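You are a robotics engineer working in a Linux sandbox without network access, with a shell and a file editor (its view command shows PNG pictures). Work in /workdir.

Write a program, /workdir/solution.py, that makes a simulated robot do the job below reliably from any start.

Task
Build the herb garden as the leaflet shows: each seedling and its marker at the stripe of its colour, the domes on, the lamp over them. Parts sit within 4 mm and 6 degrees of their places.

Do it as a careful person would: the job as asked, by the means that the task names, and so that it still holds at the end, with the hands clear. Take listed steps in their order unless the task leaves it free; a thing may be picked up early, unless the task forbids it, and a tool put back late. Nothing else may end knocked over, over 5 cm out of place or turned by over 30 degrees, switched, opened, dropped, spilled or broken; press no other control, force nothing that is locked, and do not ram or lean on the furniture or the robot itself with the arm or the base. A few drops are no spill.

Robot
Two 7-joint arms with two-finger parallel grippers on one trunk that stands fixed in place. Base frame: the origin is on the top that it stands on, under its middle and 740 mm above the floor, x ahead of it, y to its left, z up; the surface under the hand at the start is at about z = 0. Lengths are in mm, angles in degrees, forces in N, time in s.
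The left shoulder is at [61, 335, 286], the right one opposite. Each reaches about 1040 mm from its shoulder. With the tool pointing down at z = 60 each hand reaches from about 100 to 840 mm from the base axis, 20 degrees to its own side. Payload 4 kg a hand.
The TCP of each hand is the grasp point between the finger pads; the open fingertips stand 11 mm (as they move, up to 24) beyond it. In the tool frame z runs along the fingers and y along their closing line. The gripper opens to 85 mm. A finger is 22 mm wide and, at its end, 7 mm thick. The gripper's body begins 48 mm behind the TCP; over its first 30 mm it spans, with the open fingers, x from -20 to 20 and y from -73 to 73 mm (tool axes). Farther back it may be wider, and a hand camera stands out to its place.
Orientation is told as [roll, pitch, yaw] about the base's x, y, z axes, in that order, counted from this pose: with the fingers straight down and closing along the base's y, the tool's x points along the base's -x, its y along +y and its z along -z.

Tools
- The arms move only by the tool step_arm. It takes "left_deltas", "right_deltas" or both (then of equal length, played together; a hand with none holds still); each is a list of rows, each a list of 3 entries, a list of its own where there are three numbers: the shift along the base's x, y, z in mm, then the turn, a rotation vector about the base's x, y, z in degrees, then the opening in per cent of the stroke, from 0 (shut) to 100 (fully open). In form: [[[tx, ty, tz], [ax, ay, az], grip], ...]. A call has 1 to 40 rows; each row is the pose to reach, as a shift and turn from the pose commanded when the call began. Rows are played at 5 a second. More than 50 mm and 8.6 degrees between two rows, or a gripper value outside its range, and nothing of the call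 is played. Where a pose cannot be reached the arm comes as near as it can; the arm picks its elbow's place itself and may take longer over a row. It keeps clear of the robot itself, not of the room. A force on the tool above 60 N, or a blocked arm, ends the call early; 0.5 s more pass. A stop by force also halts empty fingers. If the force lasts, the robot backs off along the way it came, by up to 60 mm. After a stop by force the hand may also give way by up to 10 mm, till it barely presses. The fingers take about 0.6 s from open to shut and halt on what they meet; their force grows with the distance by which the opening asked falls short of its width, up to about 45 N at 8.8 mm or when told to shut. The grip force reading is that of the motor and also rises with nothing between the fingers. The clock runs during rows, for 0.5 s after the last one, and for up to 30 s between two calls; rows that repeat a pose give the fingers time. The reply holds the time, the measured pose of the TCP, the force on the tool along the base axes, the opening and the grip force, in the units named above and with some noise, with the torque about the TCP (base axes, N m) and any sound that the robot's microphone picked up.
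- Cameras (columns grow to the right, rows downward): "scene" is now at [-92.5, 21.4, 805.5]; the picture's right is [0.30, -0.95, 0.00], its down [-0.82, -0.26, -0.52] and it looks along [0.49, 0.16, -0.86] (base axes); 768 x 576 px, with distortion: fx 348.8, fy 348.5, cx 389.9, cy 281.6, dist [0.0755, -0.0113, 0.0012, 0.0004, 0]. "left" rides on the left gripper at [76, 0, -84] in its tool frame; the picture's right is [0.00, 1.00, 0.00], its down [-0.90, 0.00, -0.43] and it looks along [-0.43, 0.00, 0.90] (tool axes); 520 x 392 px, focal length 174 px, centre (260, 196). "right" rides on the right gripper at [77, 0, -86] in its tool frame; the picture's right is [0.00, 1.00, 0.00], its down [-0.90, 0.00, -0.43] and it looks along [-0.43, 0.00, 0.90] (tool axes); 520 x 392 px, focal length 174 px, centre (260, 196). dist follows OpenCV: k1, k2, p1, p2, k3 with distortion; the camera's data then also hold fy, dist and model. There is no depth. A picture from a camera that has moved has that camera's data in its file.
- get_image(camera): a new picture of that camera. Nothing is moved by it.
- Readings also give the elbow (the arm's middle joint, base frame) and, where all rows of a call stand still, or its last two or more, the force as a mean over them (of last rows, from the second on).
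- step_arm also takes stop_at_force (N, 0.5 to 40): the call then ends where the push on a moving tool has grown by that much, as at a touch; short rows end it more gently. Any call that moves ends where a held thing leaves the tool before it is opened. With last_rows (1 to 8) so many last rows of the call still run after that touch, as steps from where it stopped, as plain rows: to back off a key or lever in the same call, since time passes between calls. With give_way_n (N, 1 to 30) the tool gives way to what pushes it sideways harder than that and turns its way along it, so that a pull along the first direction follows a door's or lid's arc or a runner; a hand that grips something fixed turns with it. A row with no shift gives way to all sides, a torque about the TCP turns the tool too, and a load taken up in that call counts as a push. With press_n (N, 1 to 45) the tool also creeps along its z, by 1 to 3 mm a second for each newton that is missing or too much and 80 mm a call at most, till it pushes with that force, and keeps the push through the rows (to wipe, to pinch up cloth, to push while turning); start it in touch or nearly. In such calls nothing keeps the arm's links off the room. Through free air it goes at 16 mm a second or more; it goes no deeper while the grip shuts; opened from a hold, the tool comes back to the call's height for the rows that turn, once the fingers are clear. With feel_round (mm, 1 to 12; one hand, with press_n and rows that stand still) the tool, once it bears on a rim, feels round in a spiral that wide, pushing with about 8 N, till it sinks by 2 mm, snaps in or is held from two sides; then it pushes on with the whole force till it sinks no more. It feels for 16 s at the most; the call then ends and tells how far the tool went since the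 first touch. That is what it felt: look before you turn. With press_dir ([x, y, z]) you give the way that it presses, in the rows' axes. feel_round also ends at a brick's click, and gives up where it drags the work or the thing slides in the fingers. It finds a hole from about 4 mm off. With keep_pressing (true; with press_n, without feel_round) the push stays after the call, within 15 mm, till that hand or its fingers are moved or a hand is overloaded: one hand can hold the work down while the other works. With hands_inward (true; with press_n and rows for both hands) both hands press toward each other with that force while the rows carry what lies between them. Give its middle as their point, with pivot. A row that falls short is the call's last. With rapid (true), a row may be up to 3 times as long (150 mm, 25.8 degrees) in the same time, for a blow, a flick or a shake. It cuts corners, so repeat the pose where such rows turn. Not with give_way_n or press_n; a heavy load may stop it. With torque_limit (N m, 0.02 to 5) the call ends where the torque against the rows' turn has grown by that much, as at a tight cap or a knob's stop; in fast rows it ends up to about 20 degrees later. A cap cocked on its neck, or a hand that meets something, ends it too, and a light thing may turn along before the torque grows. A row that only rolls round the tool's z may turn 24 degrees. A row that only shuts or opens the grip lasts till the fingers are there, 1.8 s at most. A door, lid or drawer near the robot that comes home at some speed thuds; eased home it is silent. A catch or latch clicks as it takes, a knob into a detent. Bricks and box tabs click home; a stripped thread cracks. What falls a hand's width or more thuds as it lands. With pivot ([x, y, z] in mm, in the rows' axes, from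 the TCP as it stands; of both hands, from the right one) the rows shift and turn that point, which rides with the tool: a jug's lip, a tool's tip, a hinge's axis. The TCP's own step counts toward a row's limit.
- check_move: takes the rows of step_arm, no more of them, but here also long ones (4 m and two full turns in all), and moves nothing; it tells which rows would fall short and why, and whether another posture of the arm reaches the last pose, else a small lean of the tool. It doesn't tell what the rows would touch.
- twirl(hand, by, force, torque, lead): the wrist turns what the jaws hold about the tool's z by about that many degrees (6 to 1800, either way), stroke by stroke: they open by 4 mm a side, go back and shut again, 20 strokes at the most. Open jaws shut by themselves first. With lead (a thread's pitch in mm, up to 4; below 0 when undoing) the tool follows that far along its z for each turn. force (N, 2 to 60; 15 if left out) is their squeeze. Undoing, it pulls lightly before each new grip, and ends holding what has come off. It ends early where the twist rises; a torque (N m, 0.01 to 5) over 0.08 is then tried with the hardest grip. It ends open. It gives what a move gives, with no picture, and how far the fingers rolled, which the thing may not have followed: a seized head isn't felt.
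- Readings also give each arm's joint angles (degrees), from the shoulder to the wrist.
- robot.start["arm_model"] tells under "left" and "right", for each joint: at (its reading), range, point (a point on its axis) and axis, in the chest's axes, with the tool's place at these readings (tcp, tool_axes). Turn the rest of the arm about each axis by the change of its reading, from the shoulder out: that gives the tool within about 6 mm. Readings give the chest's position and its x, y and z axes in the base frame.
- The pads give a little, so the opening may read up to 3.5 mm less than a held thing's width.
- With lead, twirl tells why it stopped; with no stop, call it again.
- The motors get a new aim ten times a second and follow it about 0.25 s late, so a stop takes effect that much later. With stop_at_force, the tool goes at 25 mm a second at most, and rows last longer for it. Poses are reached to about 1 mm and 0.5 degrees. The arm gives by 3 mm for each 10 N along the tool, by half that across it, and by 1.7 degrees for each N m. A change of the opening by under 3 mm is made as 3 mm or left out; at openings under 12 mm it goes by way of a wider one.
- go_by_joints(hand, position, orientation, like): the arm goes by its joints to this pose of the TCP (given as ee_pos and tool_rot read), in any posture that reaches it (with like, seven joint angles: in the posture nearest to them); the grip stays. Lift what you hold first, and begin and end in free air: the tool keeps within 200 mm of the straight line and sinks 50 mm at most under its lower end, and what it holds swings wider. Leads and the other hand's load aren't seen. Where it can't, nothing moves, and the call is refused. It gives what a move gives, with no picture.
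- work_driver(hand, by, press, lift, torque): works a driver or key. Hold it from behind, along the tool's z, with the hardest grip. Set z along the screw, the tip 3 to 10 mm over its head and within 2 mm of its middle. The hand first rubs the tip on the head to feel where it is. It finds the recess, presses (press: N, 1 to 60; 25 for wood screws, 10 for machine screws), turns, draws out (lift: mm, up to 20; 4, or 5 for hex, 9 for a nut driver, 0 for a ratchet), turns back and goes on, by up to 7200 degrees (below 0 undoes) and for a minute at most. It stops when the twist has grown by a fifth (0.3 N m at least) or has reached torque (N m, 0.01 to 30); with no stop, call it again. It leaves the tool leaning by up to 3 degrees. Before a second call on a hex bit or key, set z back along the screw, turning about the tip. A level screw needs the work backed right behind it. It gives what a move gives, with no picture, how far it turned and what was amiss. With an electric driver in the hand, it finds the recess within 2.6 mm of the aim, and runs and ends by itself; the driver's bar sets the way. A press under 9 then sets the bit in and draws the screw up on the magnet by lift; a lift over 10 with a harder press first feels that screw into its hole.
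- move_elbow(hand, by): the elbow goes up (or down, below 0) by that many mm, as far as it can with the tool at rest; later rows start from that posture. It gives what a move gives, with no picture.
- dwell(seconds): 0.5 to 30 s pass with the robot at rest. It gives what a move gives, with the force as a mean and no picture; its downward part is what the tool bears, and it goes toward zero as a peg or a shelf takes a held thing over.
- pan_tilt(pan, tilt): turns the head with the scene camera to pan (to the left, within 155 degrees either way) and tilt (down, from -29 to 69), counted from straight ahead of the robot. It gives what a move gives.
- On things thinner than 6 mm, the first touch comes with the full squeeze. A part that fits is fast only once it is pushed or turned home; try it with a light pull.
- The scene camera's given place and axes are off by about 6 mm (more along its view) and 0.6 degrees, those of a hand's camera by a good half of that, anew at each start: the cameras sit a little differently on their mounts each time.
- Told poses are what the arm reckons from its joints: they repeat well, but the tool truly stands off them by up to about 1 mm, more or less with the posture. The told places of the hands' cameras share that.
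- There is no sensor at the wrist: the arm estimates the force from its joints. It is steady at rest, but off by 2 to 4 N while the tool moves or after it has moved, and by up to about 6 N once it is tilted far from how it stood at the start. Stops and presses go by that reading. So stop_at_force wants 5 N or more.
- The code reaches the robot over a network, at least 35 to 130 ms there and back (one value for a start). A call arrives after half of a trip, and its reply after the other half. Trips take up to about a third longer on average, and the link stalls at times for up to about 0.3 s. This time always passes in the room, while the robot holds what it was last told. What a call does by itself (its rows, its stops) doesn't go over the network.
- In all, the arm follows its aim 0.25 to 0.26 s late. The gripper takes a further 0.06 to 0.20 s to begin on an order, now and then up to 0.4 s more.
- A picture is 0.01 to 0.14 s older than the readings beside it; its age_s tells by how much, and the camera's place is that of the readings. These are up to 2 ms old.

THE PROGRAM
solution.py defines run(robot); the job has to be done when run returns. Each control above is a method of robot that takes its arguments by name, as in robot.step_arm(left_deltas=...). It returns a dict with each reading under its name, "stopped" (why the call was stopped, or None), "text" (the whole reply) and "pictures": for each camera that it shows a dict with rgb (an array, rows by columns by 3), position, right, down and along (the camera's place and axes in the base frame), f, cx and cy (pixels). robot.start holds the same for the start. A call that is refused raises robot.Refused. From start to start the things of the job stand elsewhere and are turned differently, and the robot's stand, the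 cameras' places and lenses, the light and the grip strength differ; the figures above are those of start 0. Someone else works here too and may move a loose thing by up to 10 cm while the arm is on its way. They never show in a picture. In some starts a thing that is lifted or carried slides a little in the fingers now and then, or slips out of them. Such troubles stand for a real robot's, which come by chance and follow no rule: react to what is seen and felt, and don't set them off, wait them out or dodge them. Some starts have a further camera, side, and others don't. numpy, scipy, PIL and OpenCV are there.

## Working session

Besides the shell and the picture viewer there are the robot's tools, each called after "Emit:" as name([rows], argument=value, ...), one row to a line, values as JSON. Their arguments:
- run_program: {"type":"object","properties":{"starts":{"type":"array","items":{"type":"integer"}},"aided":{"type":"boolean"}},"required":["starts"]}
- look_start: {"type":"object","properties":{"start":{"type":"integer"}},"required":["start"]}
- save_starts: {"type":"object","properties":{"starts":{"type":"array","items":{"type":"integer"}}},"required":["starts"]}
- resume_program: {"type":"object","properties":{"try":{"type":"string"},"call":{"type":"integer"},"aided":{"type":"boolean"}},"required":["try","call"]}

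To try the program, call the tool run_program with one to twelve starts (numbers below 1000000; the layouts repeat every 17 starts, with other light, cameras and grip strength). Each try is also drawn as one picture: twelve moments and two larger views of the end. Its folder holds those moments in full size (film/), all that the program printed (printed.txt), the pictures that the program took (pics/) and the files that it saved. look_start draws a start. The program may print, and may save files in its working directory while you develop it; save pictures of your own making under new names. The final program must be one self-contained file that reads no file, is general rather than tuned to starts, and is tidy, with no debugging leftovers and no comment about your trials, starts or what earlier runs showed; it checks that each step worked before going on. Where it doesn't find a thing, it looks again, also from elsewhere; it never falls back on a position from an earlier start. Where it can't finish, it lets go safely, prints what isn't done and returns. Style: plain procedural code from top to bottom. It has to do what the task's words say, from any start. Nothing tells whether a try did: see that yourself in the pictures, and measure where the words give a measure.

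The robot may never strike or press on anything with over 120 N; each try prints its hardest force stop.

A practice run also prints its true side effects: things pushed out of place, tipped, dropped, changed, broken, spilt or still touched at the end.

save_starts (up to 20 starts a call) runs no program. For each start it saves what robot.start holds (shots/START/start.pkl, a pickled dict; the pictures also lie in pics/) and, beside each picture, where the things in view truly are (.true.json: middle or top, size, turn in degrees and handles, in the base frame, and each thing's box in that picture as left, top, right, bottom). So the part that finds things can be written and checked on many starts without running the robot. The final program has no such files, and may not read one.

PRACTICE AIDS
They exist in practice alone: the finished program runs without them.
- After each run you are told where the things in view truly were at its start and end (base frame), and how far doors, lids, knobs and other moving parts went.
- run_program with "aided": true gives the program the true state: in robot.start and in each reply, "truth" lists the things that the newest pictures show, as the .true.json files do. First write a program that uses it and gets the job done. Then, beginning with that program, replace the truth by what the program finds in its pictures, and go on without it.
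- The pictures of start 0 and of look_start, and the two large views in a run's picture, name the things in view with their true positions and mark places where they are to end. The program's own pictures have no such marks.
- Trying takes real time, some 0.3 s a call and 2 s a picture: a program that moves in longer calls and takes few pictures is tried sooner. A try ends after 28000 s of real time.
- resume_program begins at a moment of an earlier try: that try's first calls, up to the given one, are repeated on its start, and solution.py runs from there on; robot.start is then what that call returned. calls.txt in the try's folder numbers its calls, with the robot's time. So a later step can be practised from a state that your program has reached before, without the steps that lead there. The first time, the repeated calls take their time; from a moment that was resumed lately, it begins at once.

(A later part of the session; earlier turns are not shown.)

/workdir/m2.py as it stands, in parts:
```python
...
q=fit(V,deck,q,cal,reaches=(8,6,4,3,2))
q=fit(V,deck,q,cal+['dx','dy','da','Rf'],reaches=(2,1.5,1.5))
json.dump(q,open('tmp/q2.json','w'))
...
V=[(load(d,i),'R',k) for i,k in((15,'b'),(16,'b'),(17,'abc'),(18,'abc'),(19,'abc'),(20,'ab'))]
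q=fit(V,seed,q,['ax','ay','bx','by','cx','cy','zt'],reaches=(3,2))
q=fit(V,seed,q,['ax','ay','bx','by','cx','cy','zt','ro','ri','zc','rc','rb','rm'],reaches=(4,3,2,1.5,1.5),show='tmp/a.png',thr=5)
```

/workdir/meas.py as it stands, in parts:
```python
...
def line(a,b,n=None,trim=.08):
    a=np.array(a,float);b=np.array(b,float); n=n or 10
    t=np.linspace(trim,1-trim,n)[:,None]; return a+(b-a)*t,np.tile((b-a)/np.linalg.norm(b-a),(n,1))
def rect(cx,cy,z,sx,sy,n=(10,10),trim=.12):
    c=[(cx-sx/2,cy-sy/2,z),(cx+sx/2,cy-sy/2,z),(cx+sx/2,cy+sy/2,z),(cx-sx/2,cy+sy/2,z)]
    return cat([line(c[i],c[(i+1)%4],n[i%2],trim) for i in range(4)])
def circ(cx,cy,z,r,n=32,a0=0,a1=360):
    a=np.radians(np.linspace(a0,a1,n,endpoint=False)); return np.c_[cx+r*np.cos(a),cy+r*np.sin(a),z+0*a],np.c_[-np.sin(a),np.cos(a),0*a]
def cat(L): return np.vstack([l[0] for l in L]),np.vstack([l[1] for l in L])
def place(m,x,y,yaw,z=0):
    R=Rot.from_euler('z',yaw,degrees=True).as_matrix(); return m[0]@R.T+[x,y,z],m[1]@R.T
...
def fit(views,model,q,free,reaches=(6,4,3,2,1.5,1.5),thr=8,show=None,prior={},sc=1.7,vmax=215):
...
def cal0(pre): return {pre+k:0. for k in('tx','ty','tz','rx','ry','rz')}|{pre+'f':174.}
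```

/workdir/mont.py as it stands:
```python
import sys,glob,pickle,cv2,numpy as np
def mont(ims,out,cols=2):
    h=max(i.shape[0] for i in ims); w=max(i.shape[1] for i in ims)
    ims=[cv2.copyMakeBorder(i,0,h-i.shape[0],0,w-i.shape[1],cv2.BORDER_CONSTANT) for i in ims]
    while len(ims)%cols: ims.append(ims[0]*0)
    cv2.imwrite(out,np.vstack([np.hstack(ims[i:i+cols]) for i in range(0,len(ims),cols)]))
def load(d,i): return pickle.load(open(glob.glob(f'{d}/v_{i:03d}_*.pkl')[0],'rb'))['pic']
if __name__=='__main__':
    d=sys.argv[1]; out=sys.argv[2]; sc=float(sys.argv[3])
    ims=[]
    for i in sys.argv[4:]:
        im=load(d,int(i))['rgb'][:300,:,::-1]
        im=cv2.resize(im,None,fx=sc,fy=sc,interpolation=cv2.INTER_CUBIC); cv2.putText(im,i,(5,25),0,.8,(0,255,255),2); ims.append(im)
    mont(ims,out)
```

View /workdir/tmp/a.png

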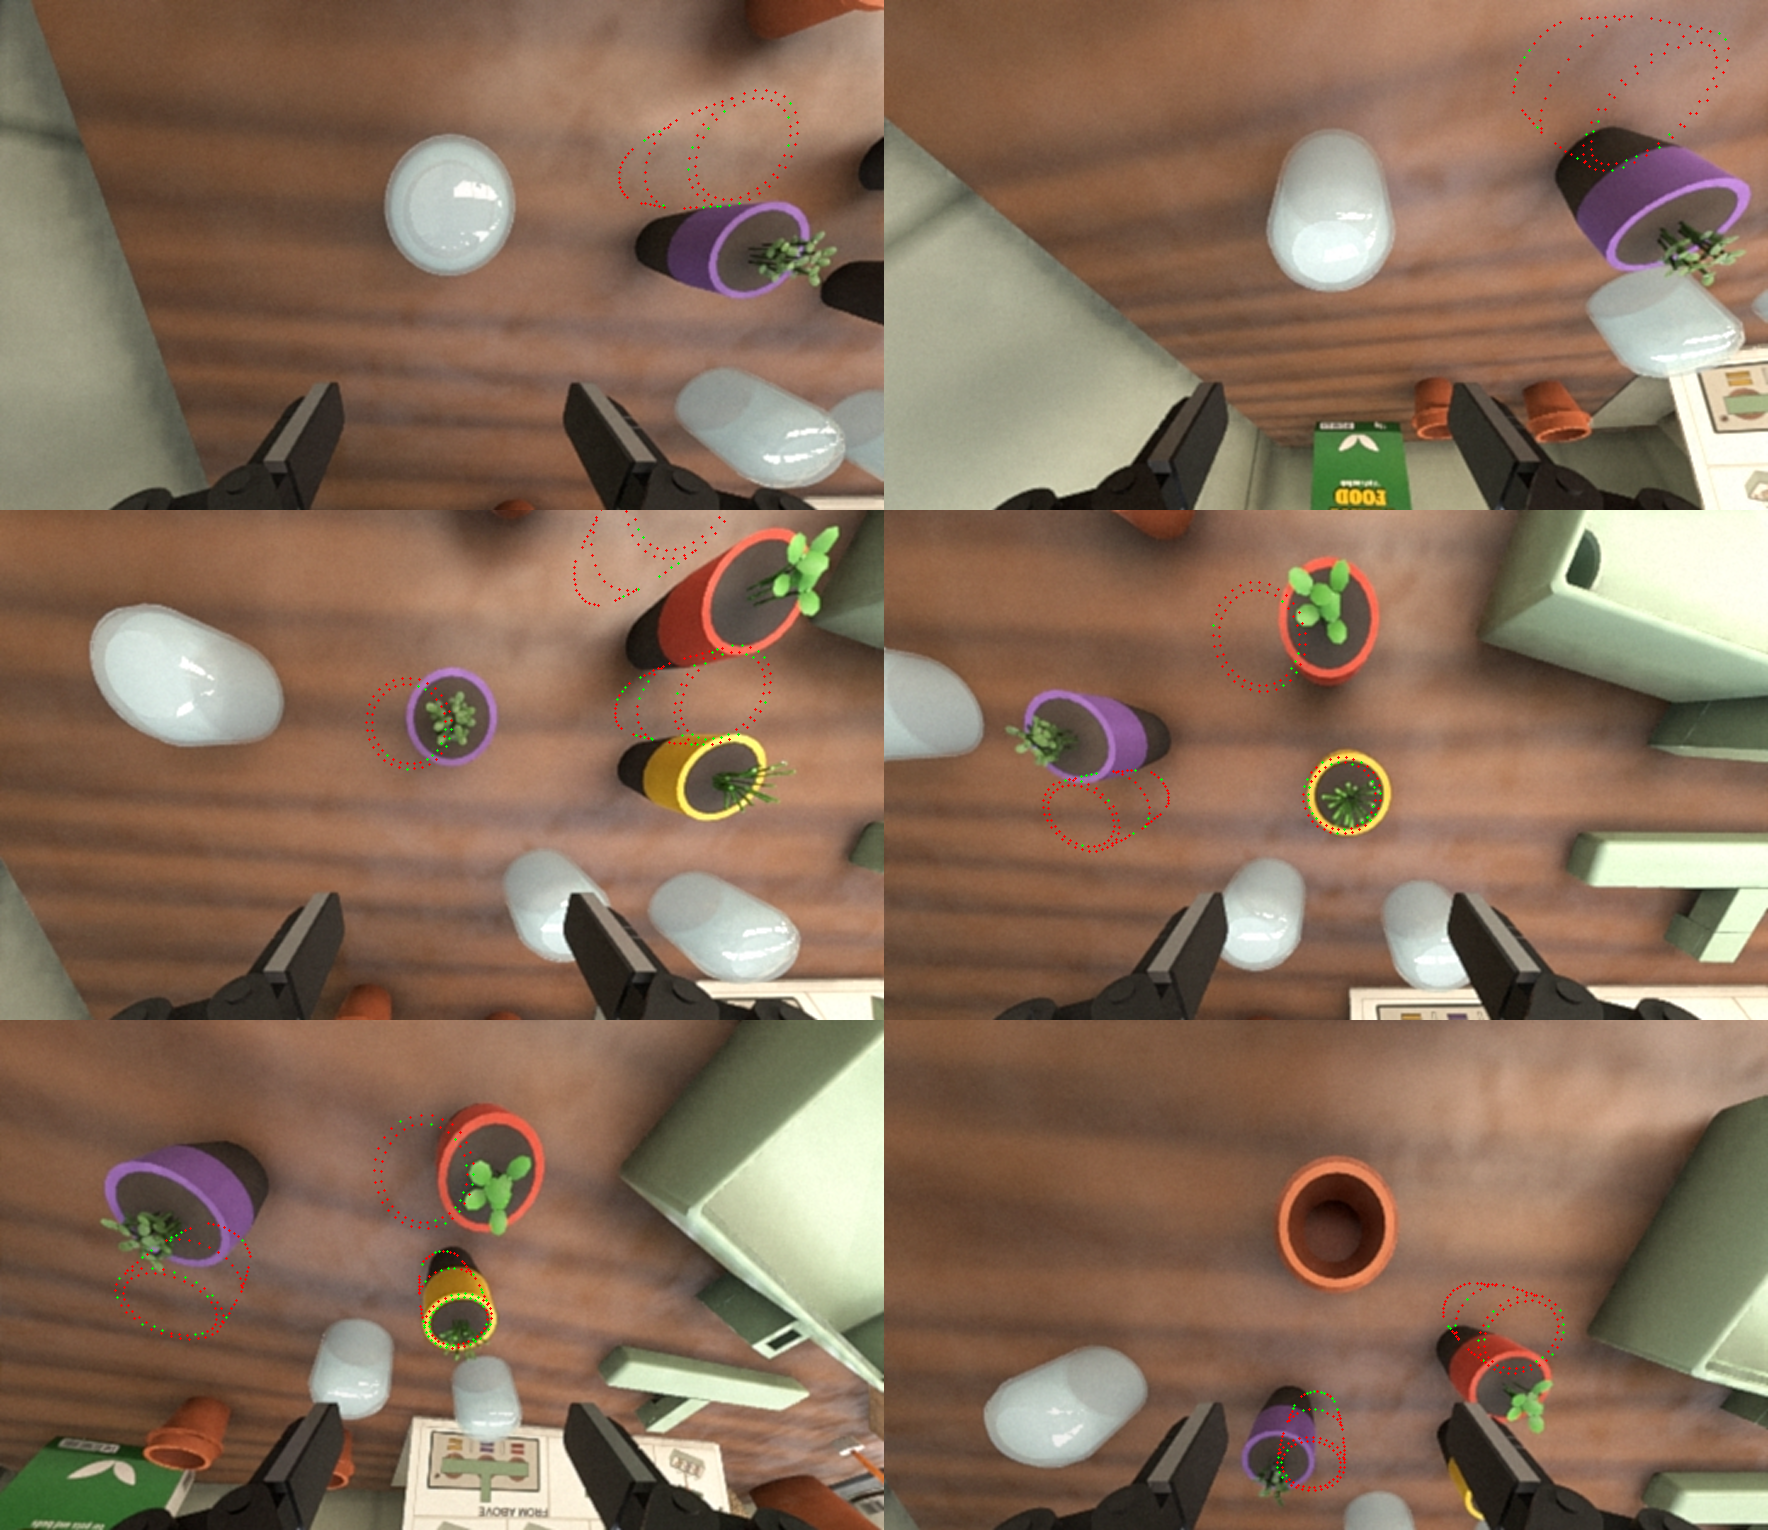

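View /workdir/tmp/b.png

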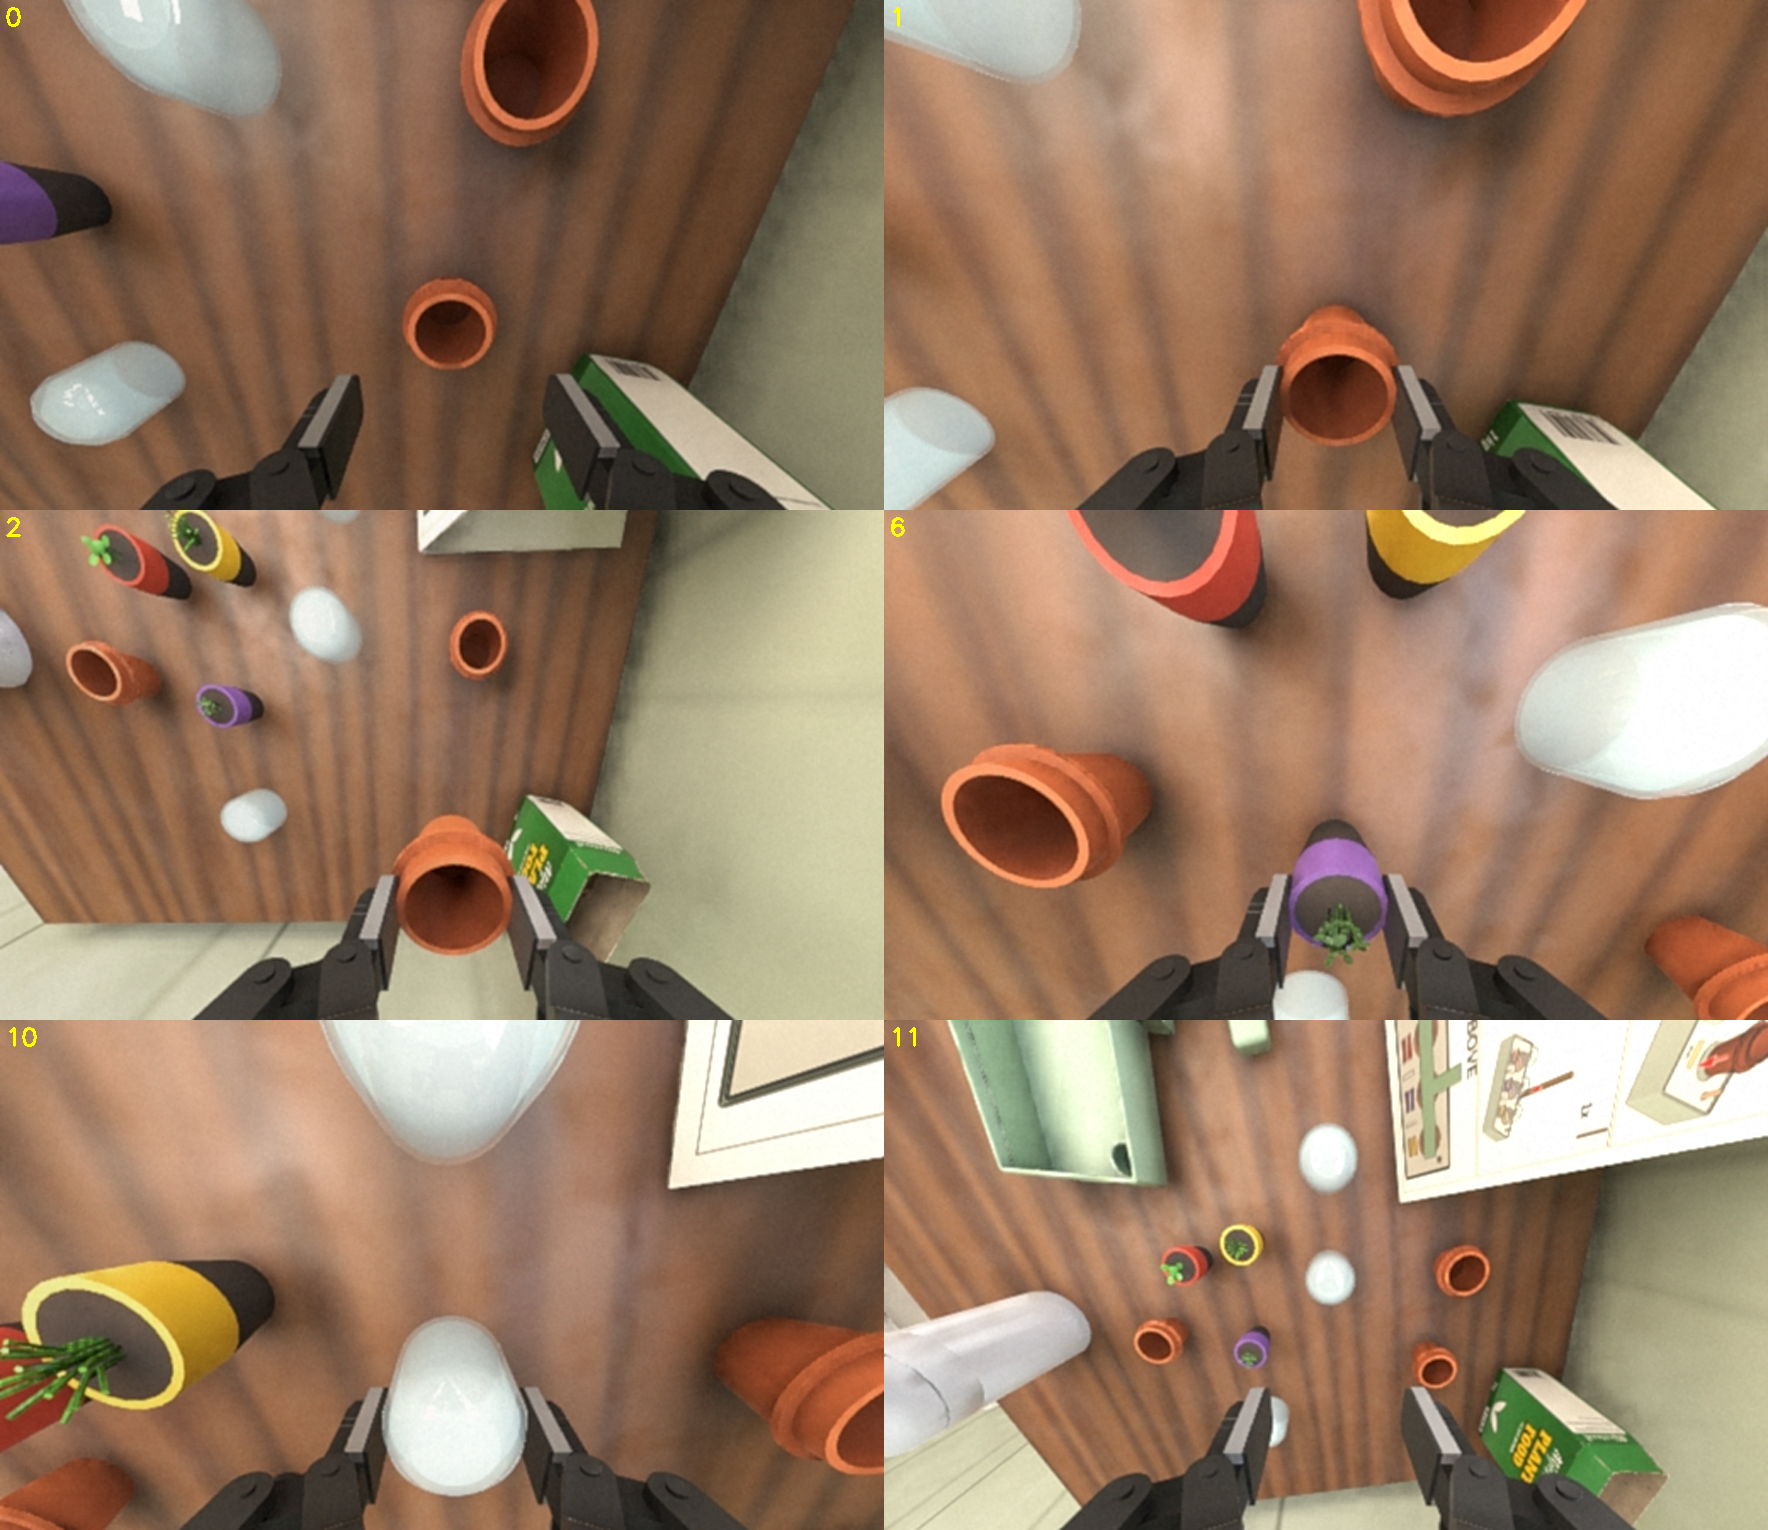

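```bash
cd /workdir; sed -i "s/^q=fit(V,deck,q,cal+\['dx','dy','da','Rf'\],reaches=(2,1.5,1.5))/q=fit(V,deck,q,cal+['Rf'],reaches=(2,1.5,1.5),show='tmp\/c.png')/" m2.py; sed -i "s/^q=fit(V,seed,q,\['ax','ay','bx','by','cx','cy','zt'\],reaches=(3,2))/q=fit(V,seed,q,['ax','ay','bx','by','cx','cy','zt'],reaches=(4,3,2))/" m2.py; cat >> m2.py <<'E'
q=fit(V,seed,q,['ax','ay','bx','by','cx','cy','zt','ro','ri','zc','rc','rb','rm','Rtx','Rty','Rtz'],reaches=(2,1.5,1.5),show='tmp/a.png',thr=5)
E
python3 m2.py
```

```text
{'Ltx': -1.69, 'Lty': 4.45, 'Ltz': 0.35, 'Lrx': -0.04, 'Lry': -0.12, 'Lrz': -0.26, 'Lf': 173.21, 'dx': 201.18, 'dy': 274.05, 'da': -95.93, 'dz': 6.29, 'dl': 270.13, 'dw': 115.18, 'fx': 118.48, 'fy': 35.85, 'fr': 5.65, 'pitch': 80.0, 'hy': 11.86, 'hr': 24.04, 'sy': -27.63, 'sl': 33.82, 'sw': 9.85, 'ly': -42.06, 'll': 15.2, 'lw': 4.37, 'tx': 252.18, 'ty': -53.85, 'ta': -104.59, 'tz': 61.71, 'tl': 279.88, 'tw': 124.43, 'ky': 74.25, 'kz': 56.46, 'ki': 14.9, 'ko': 24.82, 'gx': 117.93, 'gy': 35.84, 'gz': 24.98, 'gi': 13.59, 'go': 15.92}
n 985 mad 0.443 Rtx=-4.10(0.16) Rty=2.27(0.24) Rtz=9.44(0.10) Rrx=-0.10(0.06) Rry=0.10(0.03) Rrz=-0.34(0.03)
n 985 mad 0.438 Rtx=-4.40(0.21) Rty=1.00(0.36) Rtz=3.92(0.91) Rrx=0.28(0.10) Rry=0.04(0.05) Rrz=-0.39(0.03) Rf=178.78(0.80)
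n 1184 mad 0.472 ax=285.48(0.04) ay=-283.14(0.04) bx=327.90(0.03) by=-395.99(0.03) cx=353.34(0.05) cy=-273.74(0.05) zt=59.14(0.04)
n 1187 mad 0.458 ax=285.58(0.05) ay=-283.05(0.05) bx=328.04(0.03) by=-396.00(0.03) cx=353.37(0.06) cy=-273.74(0.05) zt=59.13(0.04) ro=19.10(0.03) ri=16.18(0.03) zc=33.03(0.23) rc=18.61(0.10) rb=14.46(0.08) rm=19.38(0.11)
n 1217 mad 0.361 ax=283.96(0.16) ay=-285.88(0.15) bx=326.30(0.16) by=-398.45(0.14) cx=351.93(0.17) cy=-276.49(0.16) zt=57.37(0.09) ro=19.14(0.02) ri=16.17(0.02) zc=32.62(0.19) rc=19.15(0.07) rb=15.07(0.10) rm=18.90(0.13) Rtx=-6.95(0.15) Rty=-1.30(0.16) Rtz=5.03(0.08)
```

View /workdir/tmp/a.png

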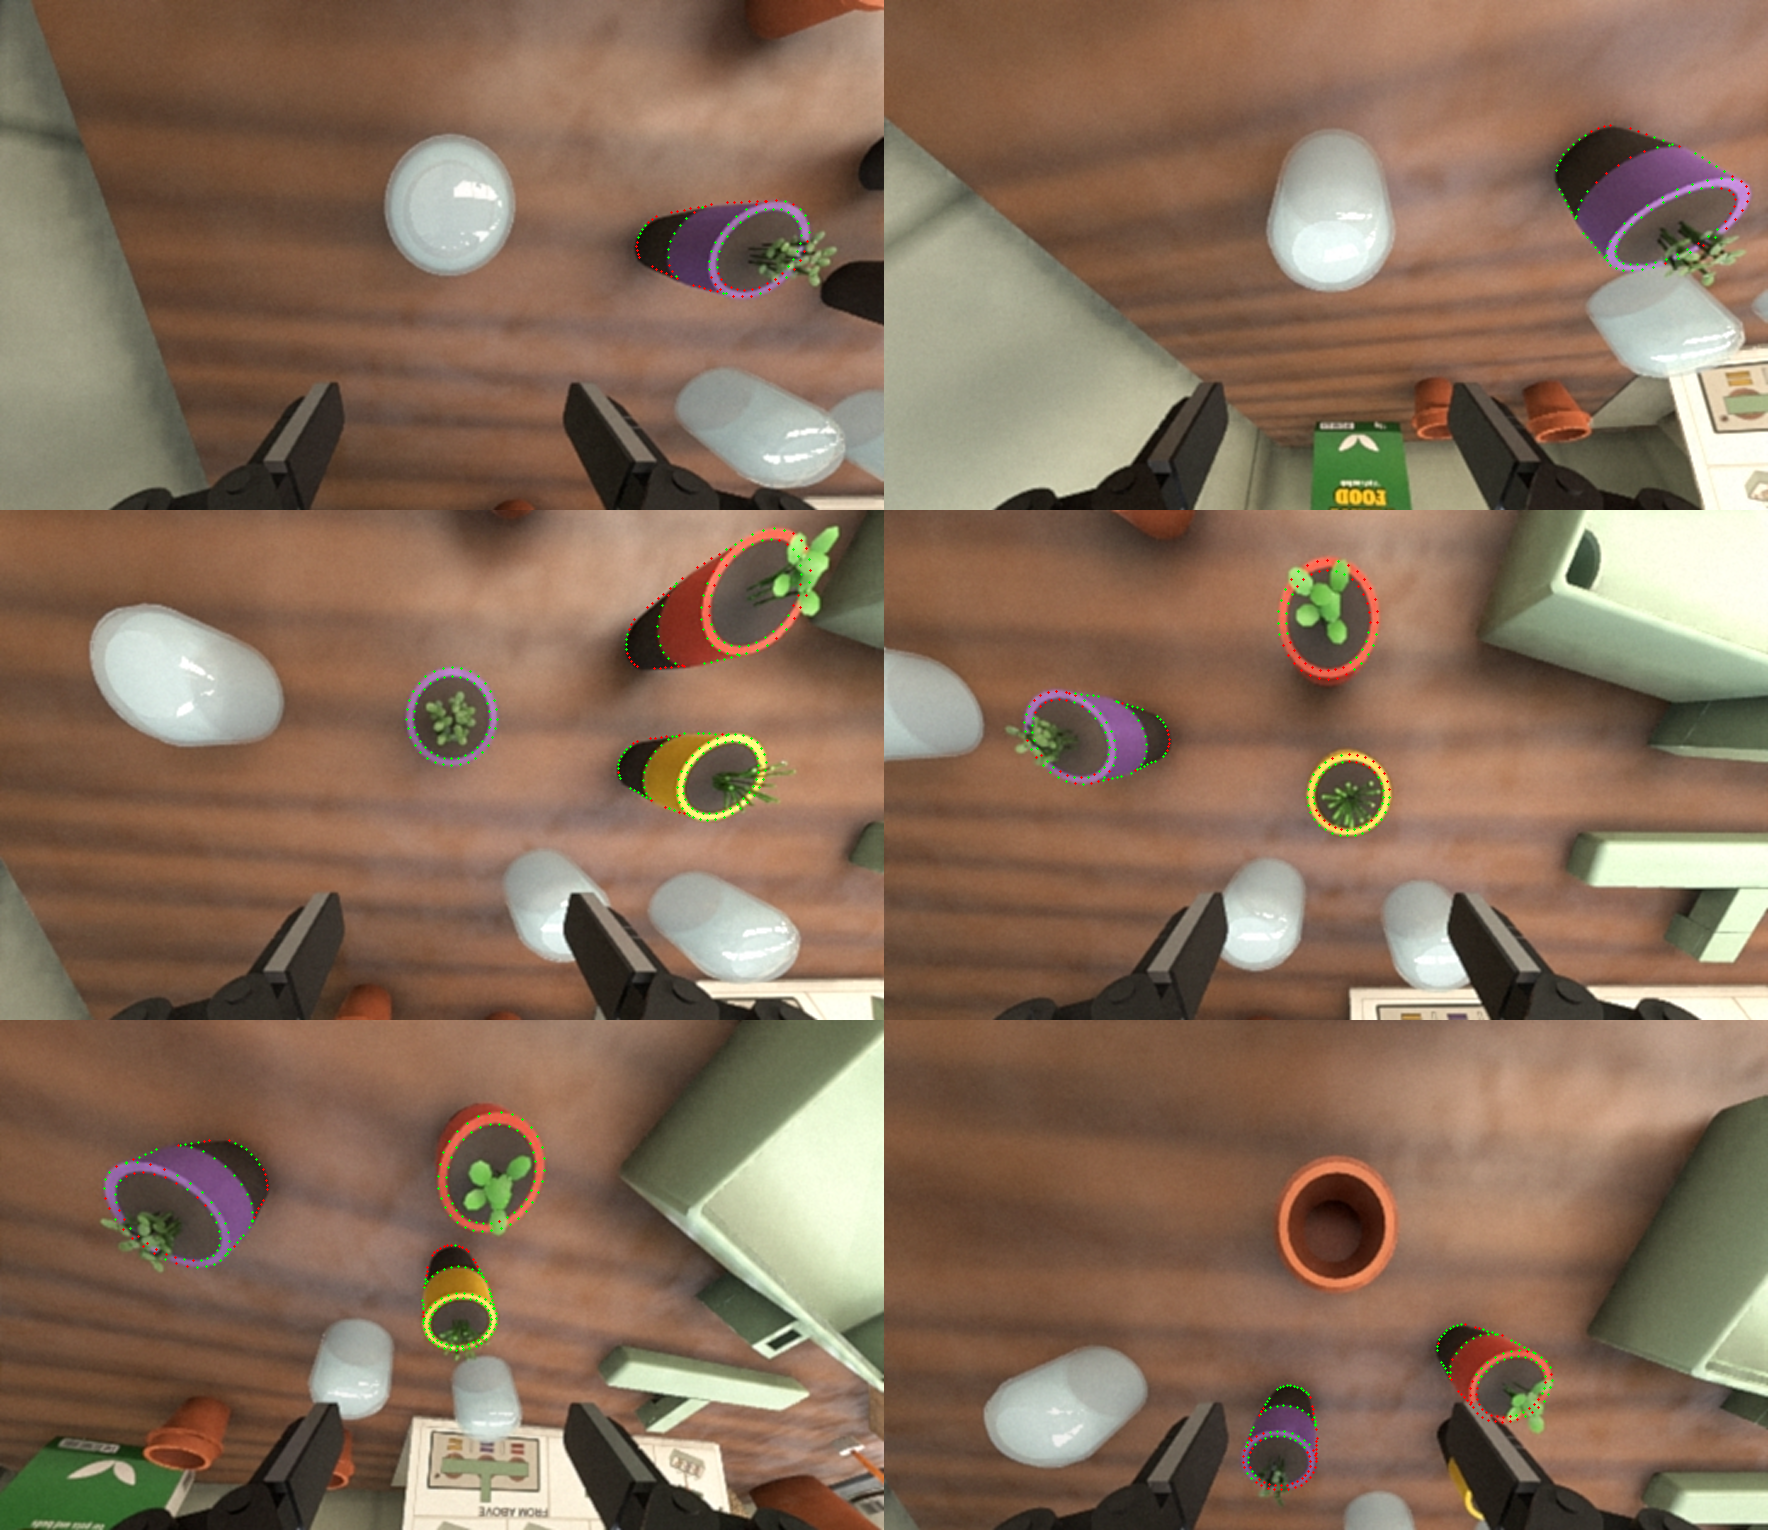

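```bash
cd /workdir; python3 - <<'E'
from mont import *
for d,i in(('runs/004_start1',0),('runs/004_start1',15),('runs/006_start1',8),('runs/006_start1',9),('runs/006_start1',10),('runs/006_start1',11)):
    p=load(d,i); print({k:v for k,v in p.items() if k!='rgb'})
import pickle
for s in range(17):
    st=pickle.load(open(f'shots/{s}/start.pkl','rb'))
    print(s,[(k,{a:b for a,b in p.items() if a in('f','fy','cx','cy','dist','model')},p['rgb'].shape) for k,p in st['pictures'].items() if k in('left','right')])
E
```

```text
{'position': array([198.8, 274.2, 175.6]), 'right': array([ 0.0022,  1.    , -0.0015]), 'down': array([ 0.9335, -0.0015,  0.3586]), 'along': array([ 0.3586, -0.0022, -0.9335]), 'f': 174.0, 'cx': 260.0, 'cy': 196.0, 'age_s': 0.091}
{'position': array([ 310.9, -521.9,  190.6]), 'right': array([8.e-04, 1.e+00, 2.e-03]), 'down': array([ 0.9341, -0.0014,  0.3571]), 'along': array([ 0.3571,  0.0017, -0.9341]), 'f': 174.0, 'cx': 260.0, 'cy': 196.0, 'age_s': 0.118}
{'position': array([286. , 258.3, 215.9]), 'right': array([ 0.5021, -0.8648,  0.0026]), 'down': array([-0.7814, -0.4525,  0.4298]), 'along': array([-0.3705, -0.2178, -0.9029]), 'f': 174.0, 'cx': 260.0, 'cy': 196.0, 'age_s': 0.102}
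{'position': array([219.8, 296.5, 216.1]), 'right': array([1.    , 0.0034, 0.0059]), 'down': array([ 5.000e-04, -9.033e-01,  4.290e-01]), 'along': array([ 0.0067, -0.429 , -0.9033]), 'f': 174.0, 'cx': 260.0, 'cy': 196.0, 'age_s': 0.121}
{'position': array([153.4, 258.8, 216.1]), 'right': array([ 0.4995,  0.8663, -0.0009]), 'down': array([ 0.7805, -0.4495,  0.4346]), 'along': array([ 0.376 , -0.2178, -0.9007]), 'f': 174.0, 'cx': 260.0, 'cy': 196.0, 'age_s': 0.096}
{'position': array([153.5, 181.1, 216.2]), 'right': array([-0.5042,  0.8636,  0.    ]), 'down': array([0.7794, 0.4551, 0.4305]), 'along': array([ 0.3718,  0.217 , -0.9026]), 'f': 174.0, 'cx': 260.0, 'cy': 196.0, 'age_s': 0.106}
0 [('right', {'f': 174.0, 'cx': 260.0, 'cy': 196.0}, (392, 520, 3)), ('left', {'f': 174.0, 'cx': 260.0, 'cy': 196.0}, (392, 520, 3))]
1 [('right', {'f': 174.0, 'cx': 260.0, 'cy': 196.0}, (392, 520, 3)), ('left', {'f': 174.0, 'cx': 260.0, 'cy': 196.0}, (392, 520, 3))]
2 [('right', {'f': 174.0, 'cx': 260.0, 'cy': 196.0}, (392, 520, 3)), ('left', {'f': 174.0, 'cx': 260.0, 'cy': 196.0}, (392, 520, 3))]
3 [('right', {'f': 174.0, 'cx': 260.0, 'cy': 196.0}, (392, 520, 3)), ('left', {'f': 174.0, 'cx': 260.0, 'cy': 196.0}, (392, 520, 3))]
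4 [('right', {'f': 174.0, 'cx': 260.0, 'cy': 196.0}, (392, 520, 3)), ('left', {'f': 174.0, 'cx': 260.0, 'cy': 196.0}, (392, 520, 3))]
5 [('right', {'f': 174.0, 'cx': 260.0, 'cy': 196.0}, (392, 520, 3)), ('left', {'f': 174.0, 'cx': 260.0, 'cy': 196.0}, (392, 520, 3))]
6 [('right', {'f': 174.0, 'cx': 260.0, 'cy': 196.0}, (392, 520, 3)), ('left', {'f': 174.0, 'cx': 260.0, 'cy': 196.0}, (392, 520, 3))]
7 [('right', {'f': 174.0, 'cx': 260.0, 'cy': 196.0}, (392, 520, 3)), ('left', {'f': 174.0, 'cx': 260.0, 'cy': 196.0}, (392, 520, 3))]
8 [('right', {'f': 174.0, 'cx': 260.0, 'cy': 196.0}, (392, 520, 3)), ('left', {'f': 174.0, 'cx': 260.0, 'cy': 196.0}, (392, 520, 3))]
9 [('right', {'f': 174.0, 'cx': 260.0, 'cy': 196.0}, (392, 520, 3)), ('left', {'f': 174.0, 'cx': 260.0, 'cy': 196.0}, (392, 520, 3))]
10 [('right', {'f': 174.0, 'cx': 260.0, 'cy': 196.0}, (392, 520, 3)), ('left', {'f': 174.0, 'cx': 260.0, 'cy': 196.0}, (392, 520, 3))]
11 [('right', {'f': 174.0, 'cx': 260.0, 'cy': 196.0}, (392, 520, 3)), ('left', {'f': 174.0, 'cx': 260.0, 'cy': 196.0}, (392, 520, 3))]
12 [('right', {'f': 174.0, 'cx': 260.0, 'cy': 196.0}, (392, 520, 3)), ('left', {'f': 174.0, 'cx': 260.0, 'cy': 196.0}, (392, 520, 3))]
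13 [('right', {'f': 174.0, 'cx': 260.0, 'cy': 196.0}, (392, 520, 3)), ('left', {'f': 174.0, 'cx': 260.0, 'cy': 196.0}, (392, 520, 3))]
14 [('right', {'f': 174.0, 'cx': 260.0, 'cy': 196.0}, (392, 520, 3)), ('left', {'f': 174.0, 'cx': 260.0, 'cy': 196.0}, (392, 520, 3))]
15 [('right', {'f': 174.0, 'cx': 260.0, 'cy': 196.0}, (392, 520, 3)), ('left', {'f': 174.0, 'cx': 260.0, 'cy': 196.0}, (392, 520, 3))]
16 [('right', {'f': 174.0, 'cx': 260.0, 'cy': 196.0}, (392, 520, 3)), ('left', {'f': 174.0, 'cx': 260.0, 'cy': 196.0}, (392, 520, 3))]
```

View /workdir/tmp/c.png

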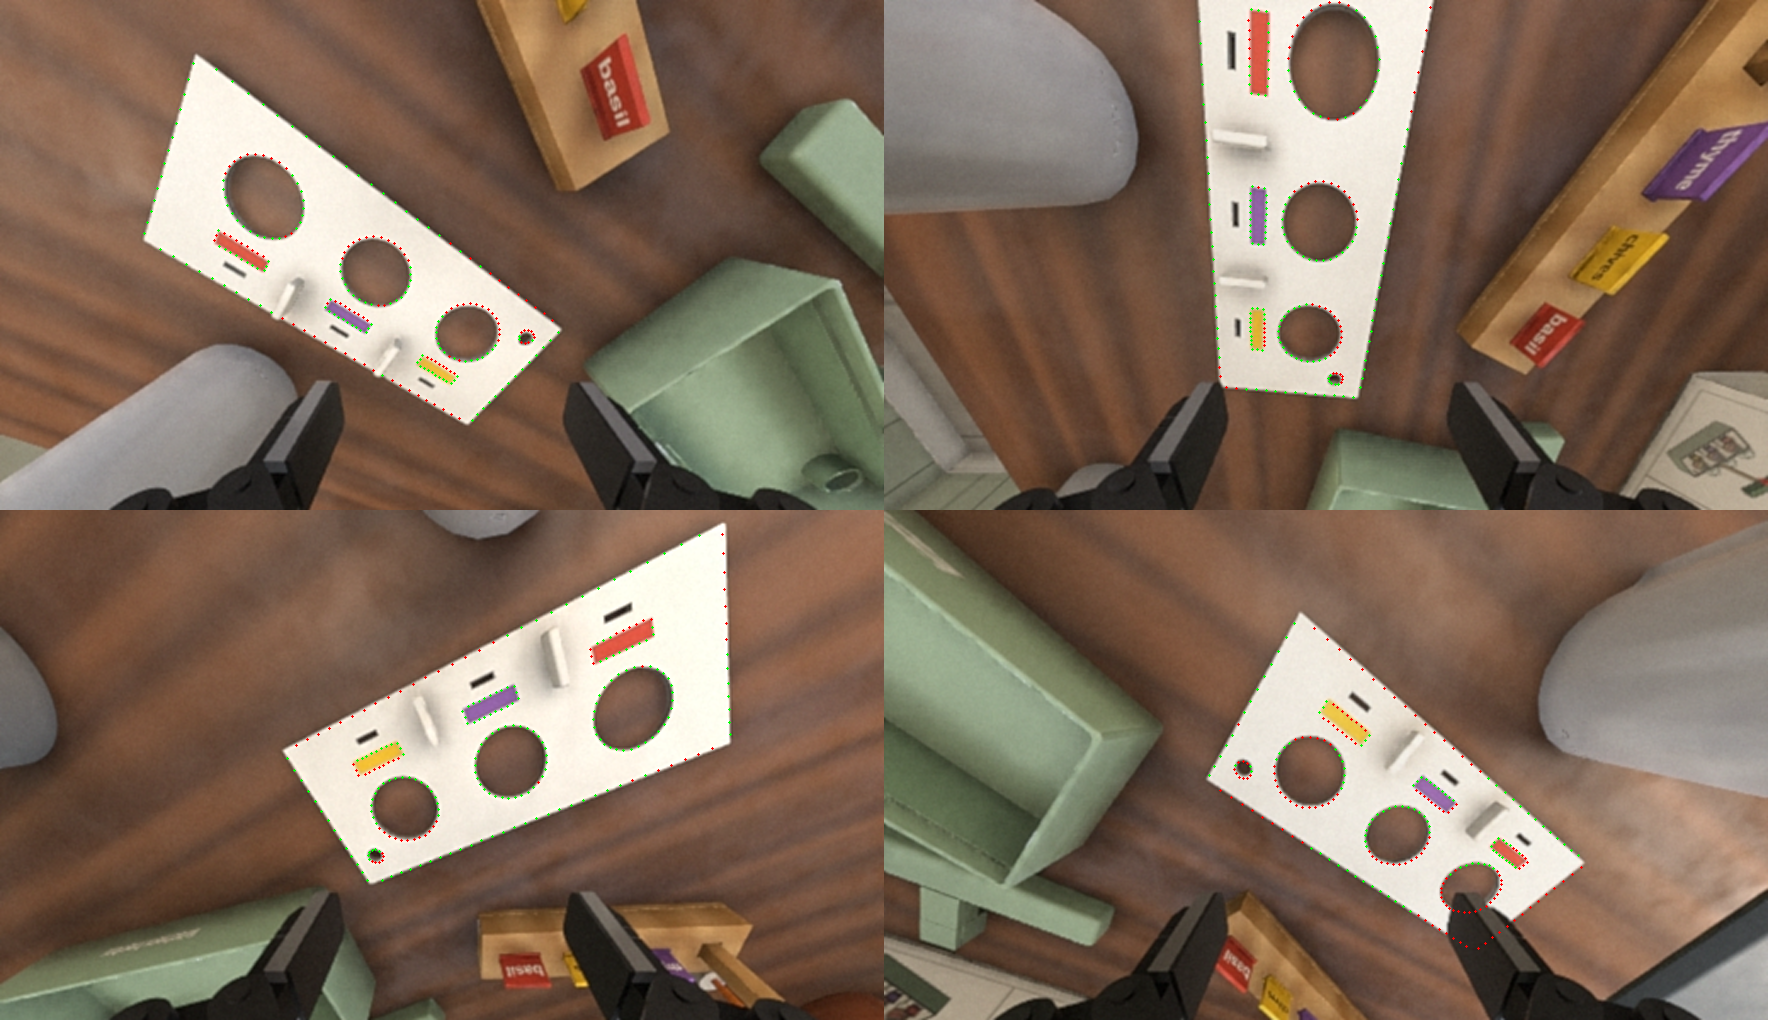

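```bash
cd /workdir; cat > m3.py <<'E'
from meas import *
import meas, json
q=json.load(open('tmp/q1.json'))
cam0=meas.camera
def camera(p,q,pre):
    c,R,f,c0=cam0(p,q,pre[0]); k=pre[1:]
    return c+np.array([q.get(k+a,0) for a in 'XYZ']),R,f,c0
meas.camera=camera
def deck(q):
    z=6; m=[rect(0,0,z,270,115,(30,14),.04),circ(118,36,z,5.7,12)]
    for i in(-1,0,1):
        x=i*80; m+=[circ(x,12,z,24),rect(x,-27.5,z,34,10,(8,3))]
    return place(cat(m),q['dx'],q['dy'],q['da'])
def sil(cx,cy,c,z0,r0,z1,r1,n=6):
    v=c[:2]-[cx,cy]; D=np.linalg.norm(v); a=np.arctan2(v[1],v[0]); k=(r1-r0)/(z1-z0); rc=r0+k*(c[2]-z0)
    b=np.arccos(np.clip(rc/D,-1,1)); L=[]
    for s in(-1,1):
        e=np.array([np.cos(a+s*b),np.sin(a+s*b)])
        L.append(line([*(e*r0+[cx,cy]),z0],[*(e*r1+[cx,cy]),z1],n,.15))
    return cat(L)
def near(cx,cy,c,z,r,w=70,n=12,far=False):
    a=np.degrees(np.arctan2(c[1]-cy,c[0]-cx))+180*far; return circ(cx,cy,z,r,n,a-w,a+w)
def model(q,key,c):
    L=[]
    for k in key.split():
        if k=='d': L.append(deck(q)); continue
        side=k.endswith('+'); k=k.strip('+')
        x,y=q[k+'x'],q[k+'y']
        if k[0]=='s':
            L+=[circ(x,y,q['zt'],q['ro']),circ(x,y,q['zt'],q['ri'])]
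            if side: L+=[sil(x,y,c,q['zc'],q['rc'],q['zt'],q['ro']),near(x,y,c,q['zc'],q['rc']),sil(x,y,c,0,q['rb'],q['zc'],q['rm']),near(x,y,c,0,q['rb'],55)]
        if k[0]=='p':
            L+=[circ(x,y,q['pzt'],q['pro']),circ(x,y,q['pzt'],q['pri'])]
            if side: L+=[near(x,y,c,q['pz1'],q['prf'],85,20),near(x,y,c,q['pz2'],q['prf'],75,20),sil(x,y,c,0,q['prb'],25,q['prm']),near(x,y,c,0,q['prb'],55)]
            else: L+=[circ(x,y,q['pz1'],q['prf']),circ(x,y,q['pzf'],q['prg'])]
        if k[0]=='o':
            if side: L+=[near(x,y,c,0,q['orb'],65),sil(x,y,c,0,q['orb'],q['oz1'],q['or1'],10),near(x,y,c,q['oz2'],q['or2'],50,far=True)]
            else: L+=[circ(x,y,q['oz1'],q['or1'])]
    return cat(L)
if __name__=='__main__':
  q|=cal0('R')|dict(Rtx=-4.,Rty=1.,Rtz=8.)
  q|=dict(sax=285.5,say=-283.,sbx=328.,sby=-396.,scx=353.3,scy=-273.7,zt=58.,ro=19.,ri=16.,zc=33.,rc=19.,rb=15.,rm=19.)
  q|=dict(pax=215.,pay=-367.,pbx=586.,pby=-346.,pcx=554.,pcy=-464.,pzt=52.,pro=24.,pri=20.,pz1=43.,pz2=38.,prf=28.,prb=18.,prm=21.5,pzf=3.,prg=16.)
  q|=dict(oax=456.,oay=-214.,obx=438.,oby=-328.,ocx=312.,ocy=-522.,orb=28.5,oz1=42.,or1=27.5,oz2=55.,or2=21.)
  d='runs/004_start1'; e='runs/007_start1'
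  V=[(load('runs/006_start1',i),f'Ra{i}','d') for i in(8,9,10,11)]+[(load(d,i),f'Rb{i}',k) for i,k in((15,'sb+'),(16,'sb+'),(17,'sa+ sb sc+'),(18,'sa sb+ sc'),(19,'sa sb+ sc+'),(20,'sa+ sb+'))]
  cal=['Rtx','Rty','Rtz','Rrx','Rry','Rrz']
  per=[v[1][1:]+a for v in V for a in 'XYZ']
  for k in per: q[k]=0.
  pr={k:(0,.15) for k in per}|{k:(0,.1) for k in cal[3:]}
  s=['sax','say','sbx','sby','scx','scy','zt','ro','ri','zc','rc','rb','rm']
  q=fit(V,model,q,cal+['dx','dy','da']+s+per,reaches=(3,2,1.5,1.5),prior=pr,thr=5)
  json.dump(q,open('tmp/q2.json','w'))
  V=[(load(d,i),'R',k) for i,k in((20,'pa'),(21,'pa+'))]+[(load(e,i),'R',k) for i,k in((0,'pb+'),(6,'pa+'),(10,'pb+'),(5,'pa+'),(9,'pb+'))]
  q=fit(V,model,q,['pax','pay','pbx','pby'],reaches=(3,2),thr=5)
  q=fit(V,model,q,['pax','pay','pbx','pby','pzt','pro','pri','pz1','pz2','prf','prb','prm','prg'],reaches=(3,2,1.5,1.5),thr=5,show='tmp/a.png',sc=4)
  V=[(load(d,i),'R',k) for i,k in((15,'oc'),(16,'oc+'),(17,'oc+'),(20,'oc+'))]+[(load(e,i),'R',k) for i,k in((0,'oc+'),(6,'oc+'),(9,'ob+'),(10,'ob+'))]
  q=fit(V,model,q,['ocx','ocy','obx','oby'],reaches=(3,2),thr=5)
  q=fit(V,model,q,['ocx','ocy','obx','oby','orb','or1','or2'],reaches=(3,2,1.5,1.5),thr=5,show='tmp/b.png',sc=3)
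  json.dump(q,open('tmp/q2.json','w'))
E
time python3 m3.py | cut -c1-520
```

```text
n 2231 mad 0.174 Rtx=-4.94(0.19) Rty=1.59(0.17) Rtz=8.75(0.14) Rrx=0.09(0.03) Rry=0.02(0.03) Rrz=-0.05(0.04) dx=200.11(0.12) dy=273.64(0.16) da=-95.95(0.05) sax=285.71(0.16) say=-283.96(0.21) sbx=328.56(0.16) sby=-396.79(0.19) scx=353.50(0.19) scy=-274.28(0.21) zt=58.13(0.15) ro=19.16(0.02) ri=16.18(0.02) zc=33.29(0.19) rc=18.92(0.06) rb=14.54(0.09) rm=19.19(0.08) a8X=0.02(0.15) a8Y=-0.70(0.25) a8Z=-0.79(0.18) a9X=-0.11(0.18) a9Y=0.02(0.14) a9Z=0.02(0.13) a10X=0.04(0.14) a10Y=-0.02(0.14) a10Z=-0.51(0.18) a11X=0.00(
n 694 mad 0.552 pax=215.41(0.05) pay=-366.78(0.04) pbx=585.34(0.04) pby=-345.34(0.04)
n 697 mad 0.239 pax=215.23(0.04) pay=-366.65(0.03) pbx=585.31(0.04) pby=-345.53(0.04) pzt=51.98(0.04) pro=23.51(0.03) pri=19.91(0.03) pz1=40.98(0.10) pz2=37.92(0.08) prf=27.89(0.04) prb=18.85(0.07) prm=22.53(0.11) prg=16.31(0.14)
n 281 mad 0.591 ocx=312.59(0.05) ocy=-523.21(0.07) obx=436.89(0.09) oby=-328.44(0.13)
n 281 mad 0.279 ocx=312.27(0.06) ocy=-522.81(0.07) obx=437.42(0.08) oby=-328.03(0.12) orb=28.06(0.06) or1=28.25(0.07) or2=22.65(0.09)
real	0m9.820s
user	0m13.119s
sys	0m0.146s
```

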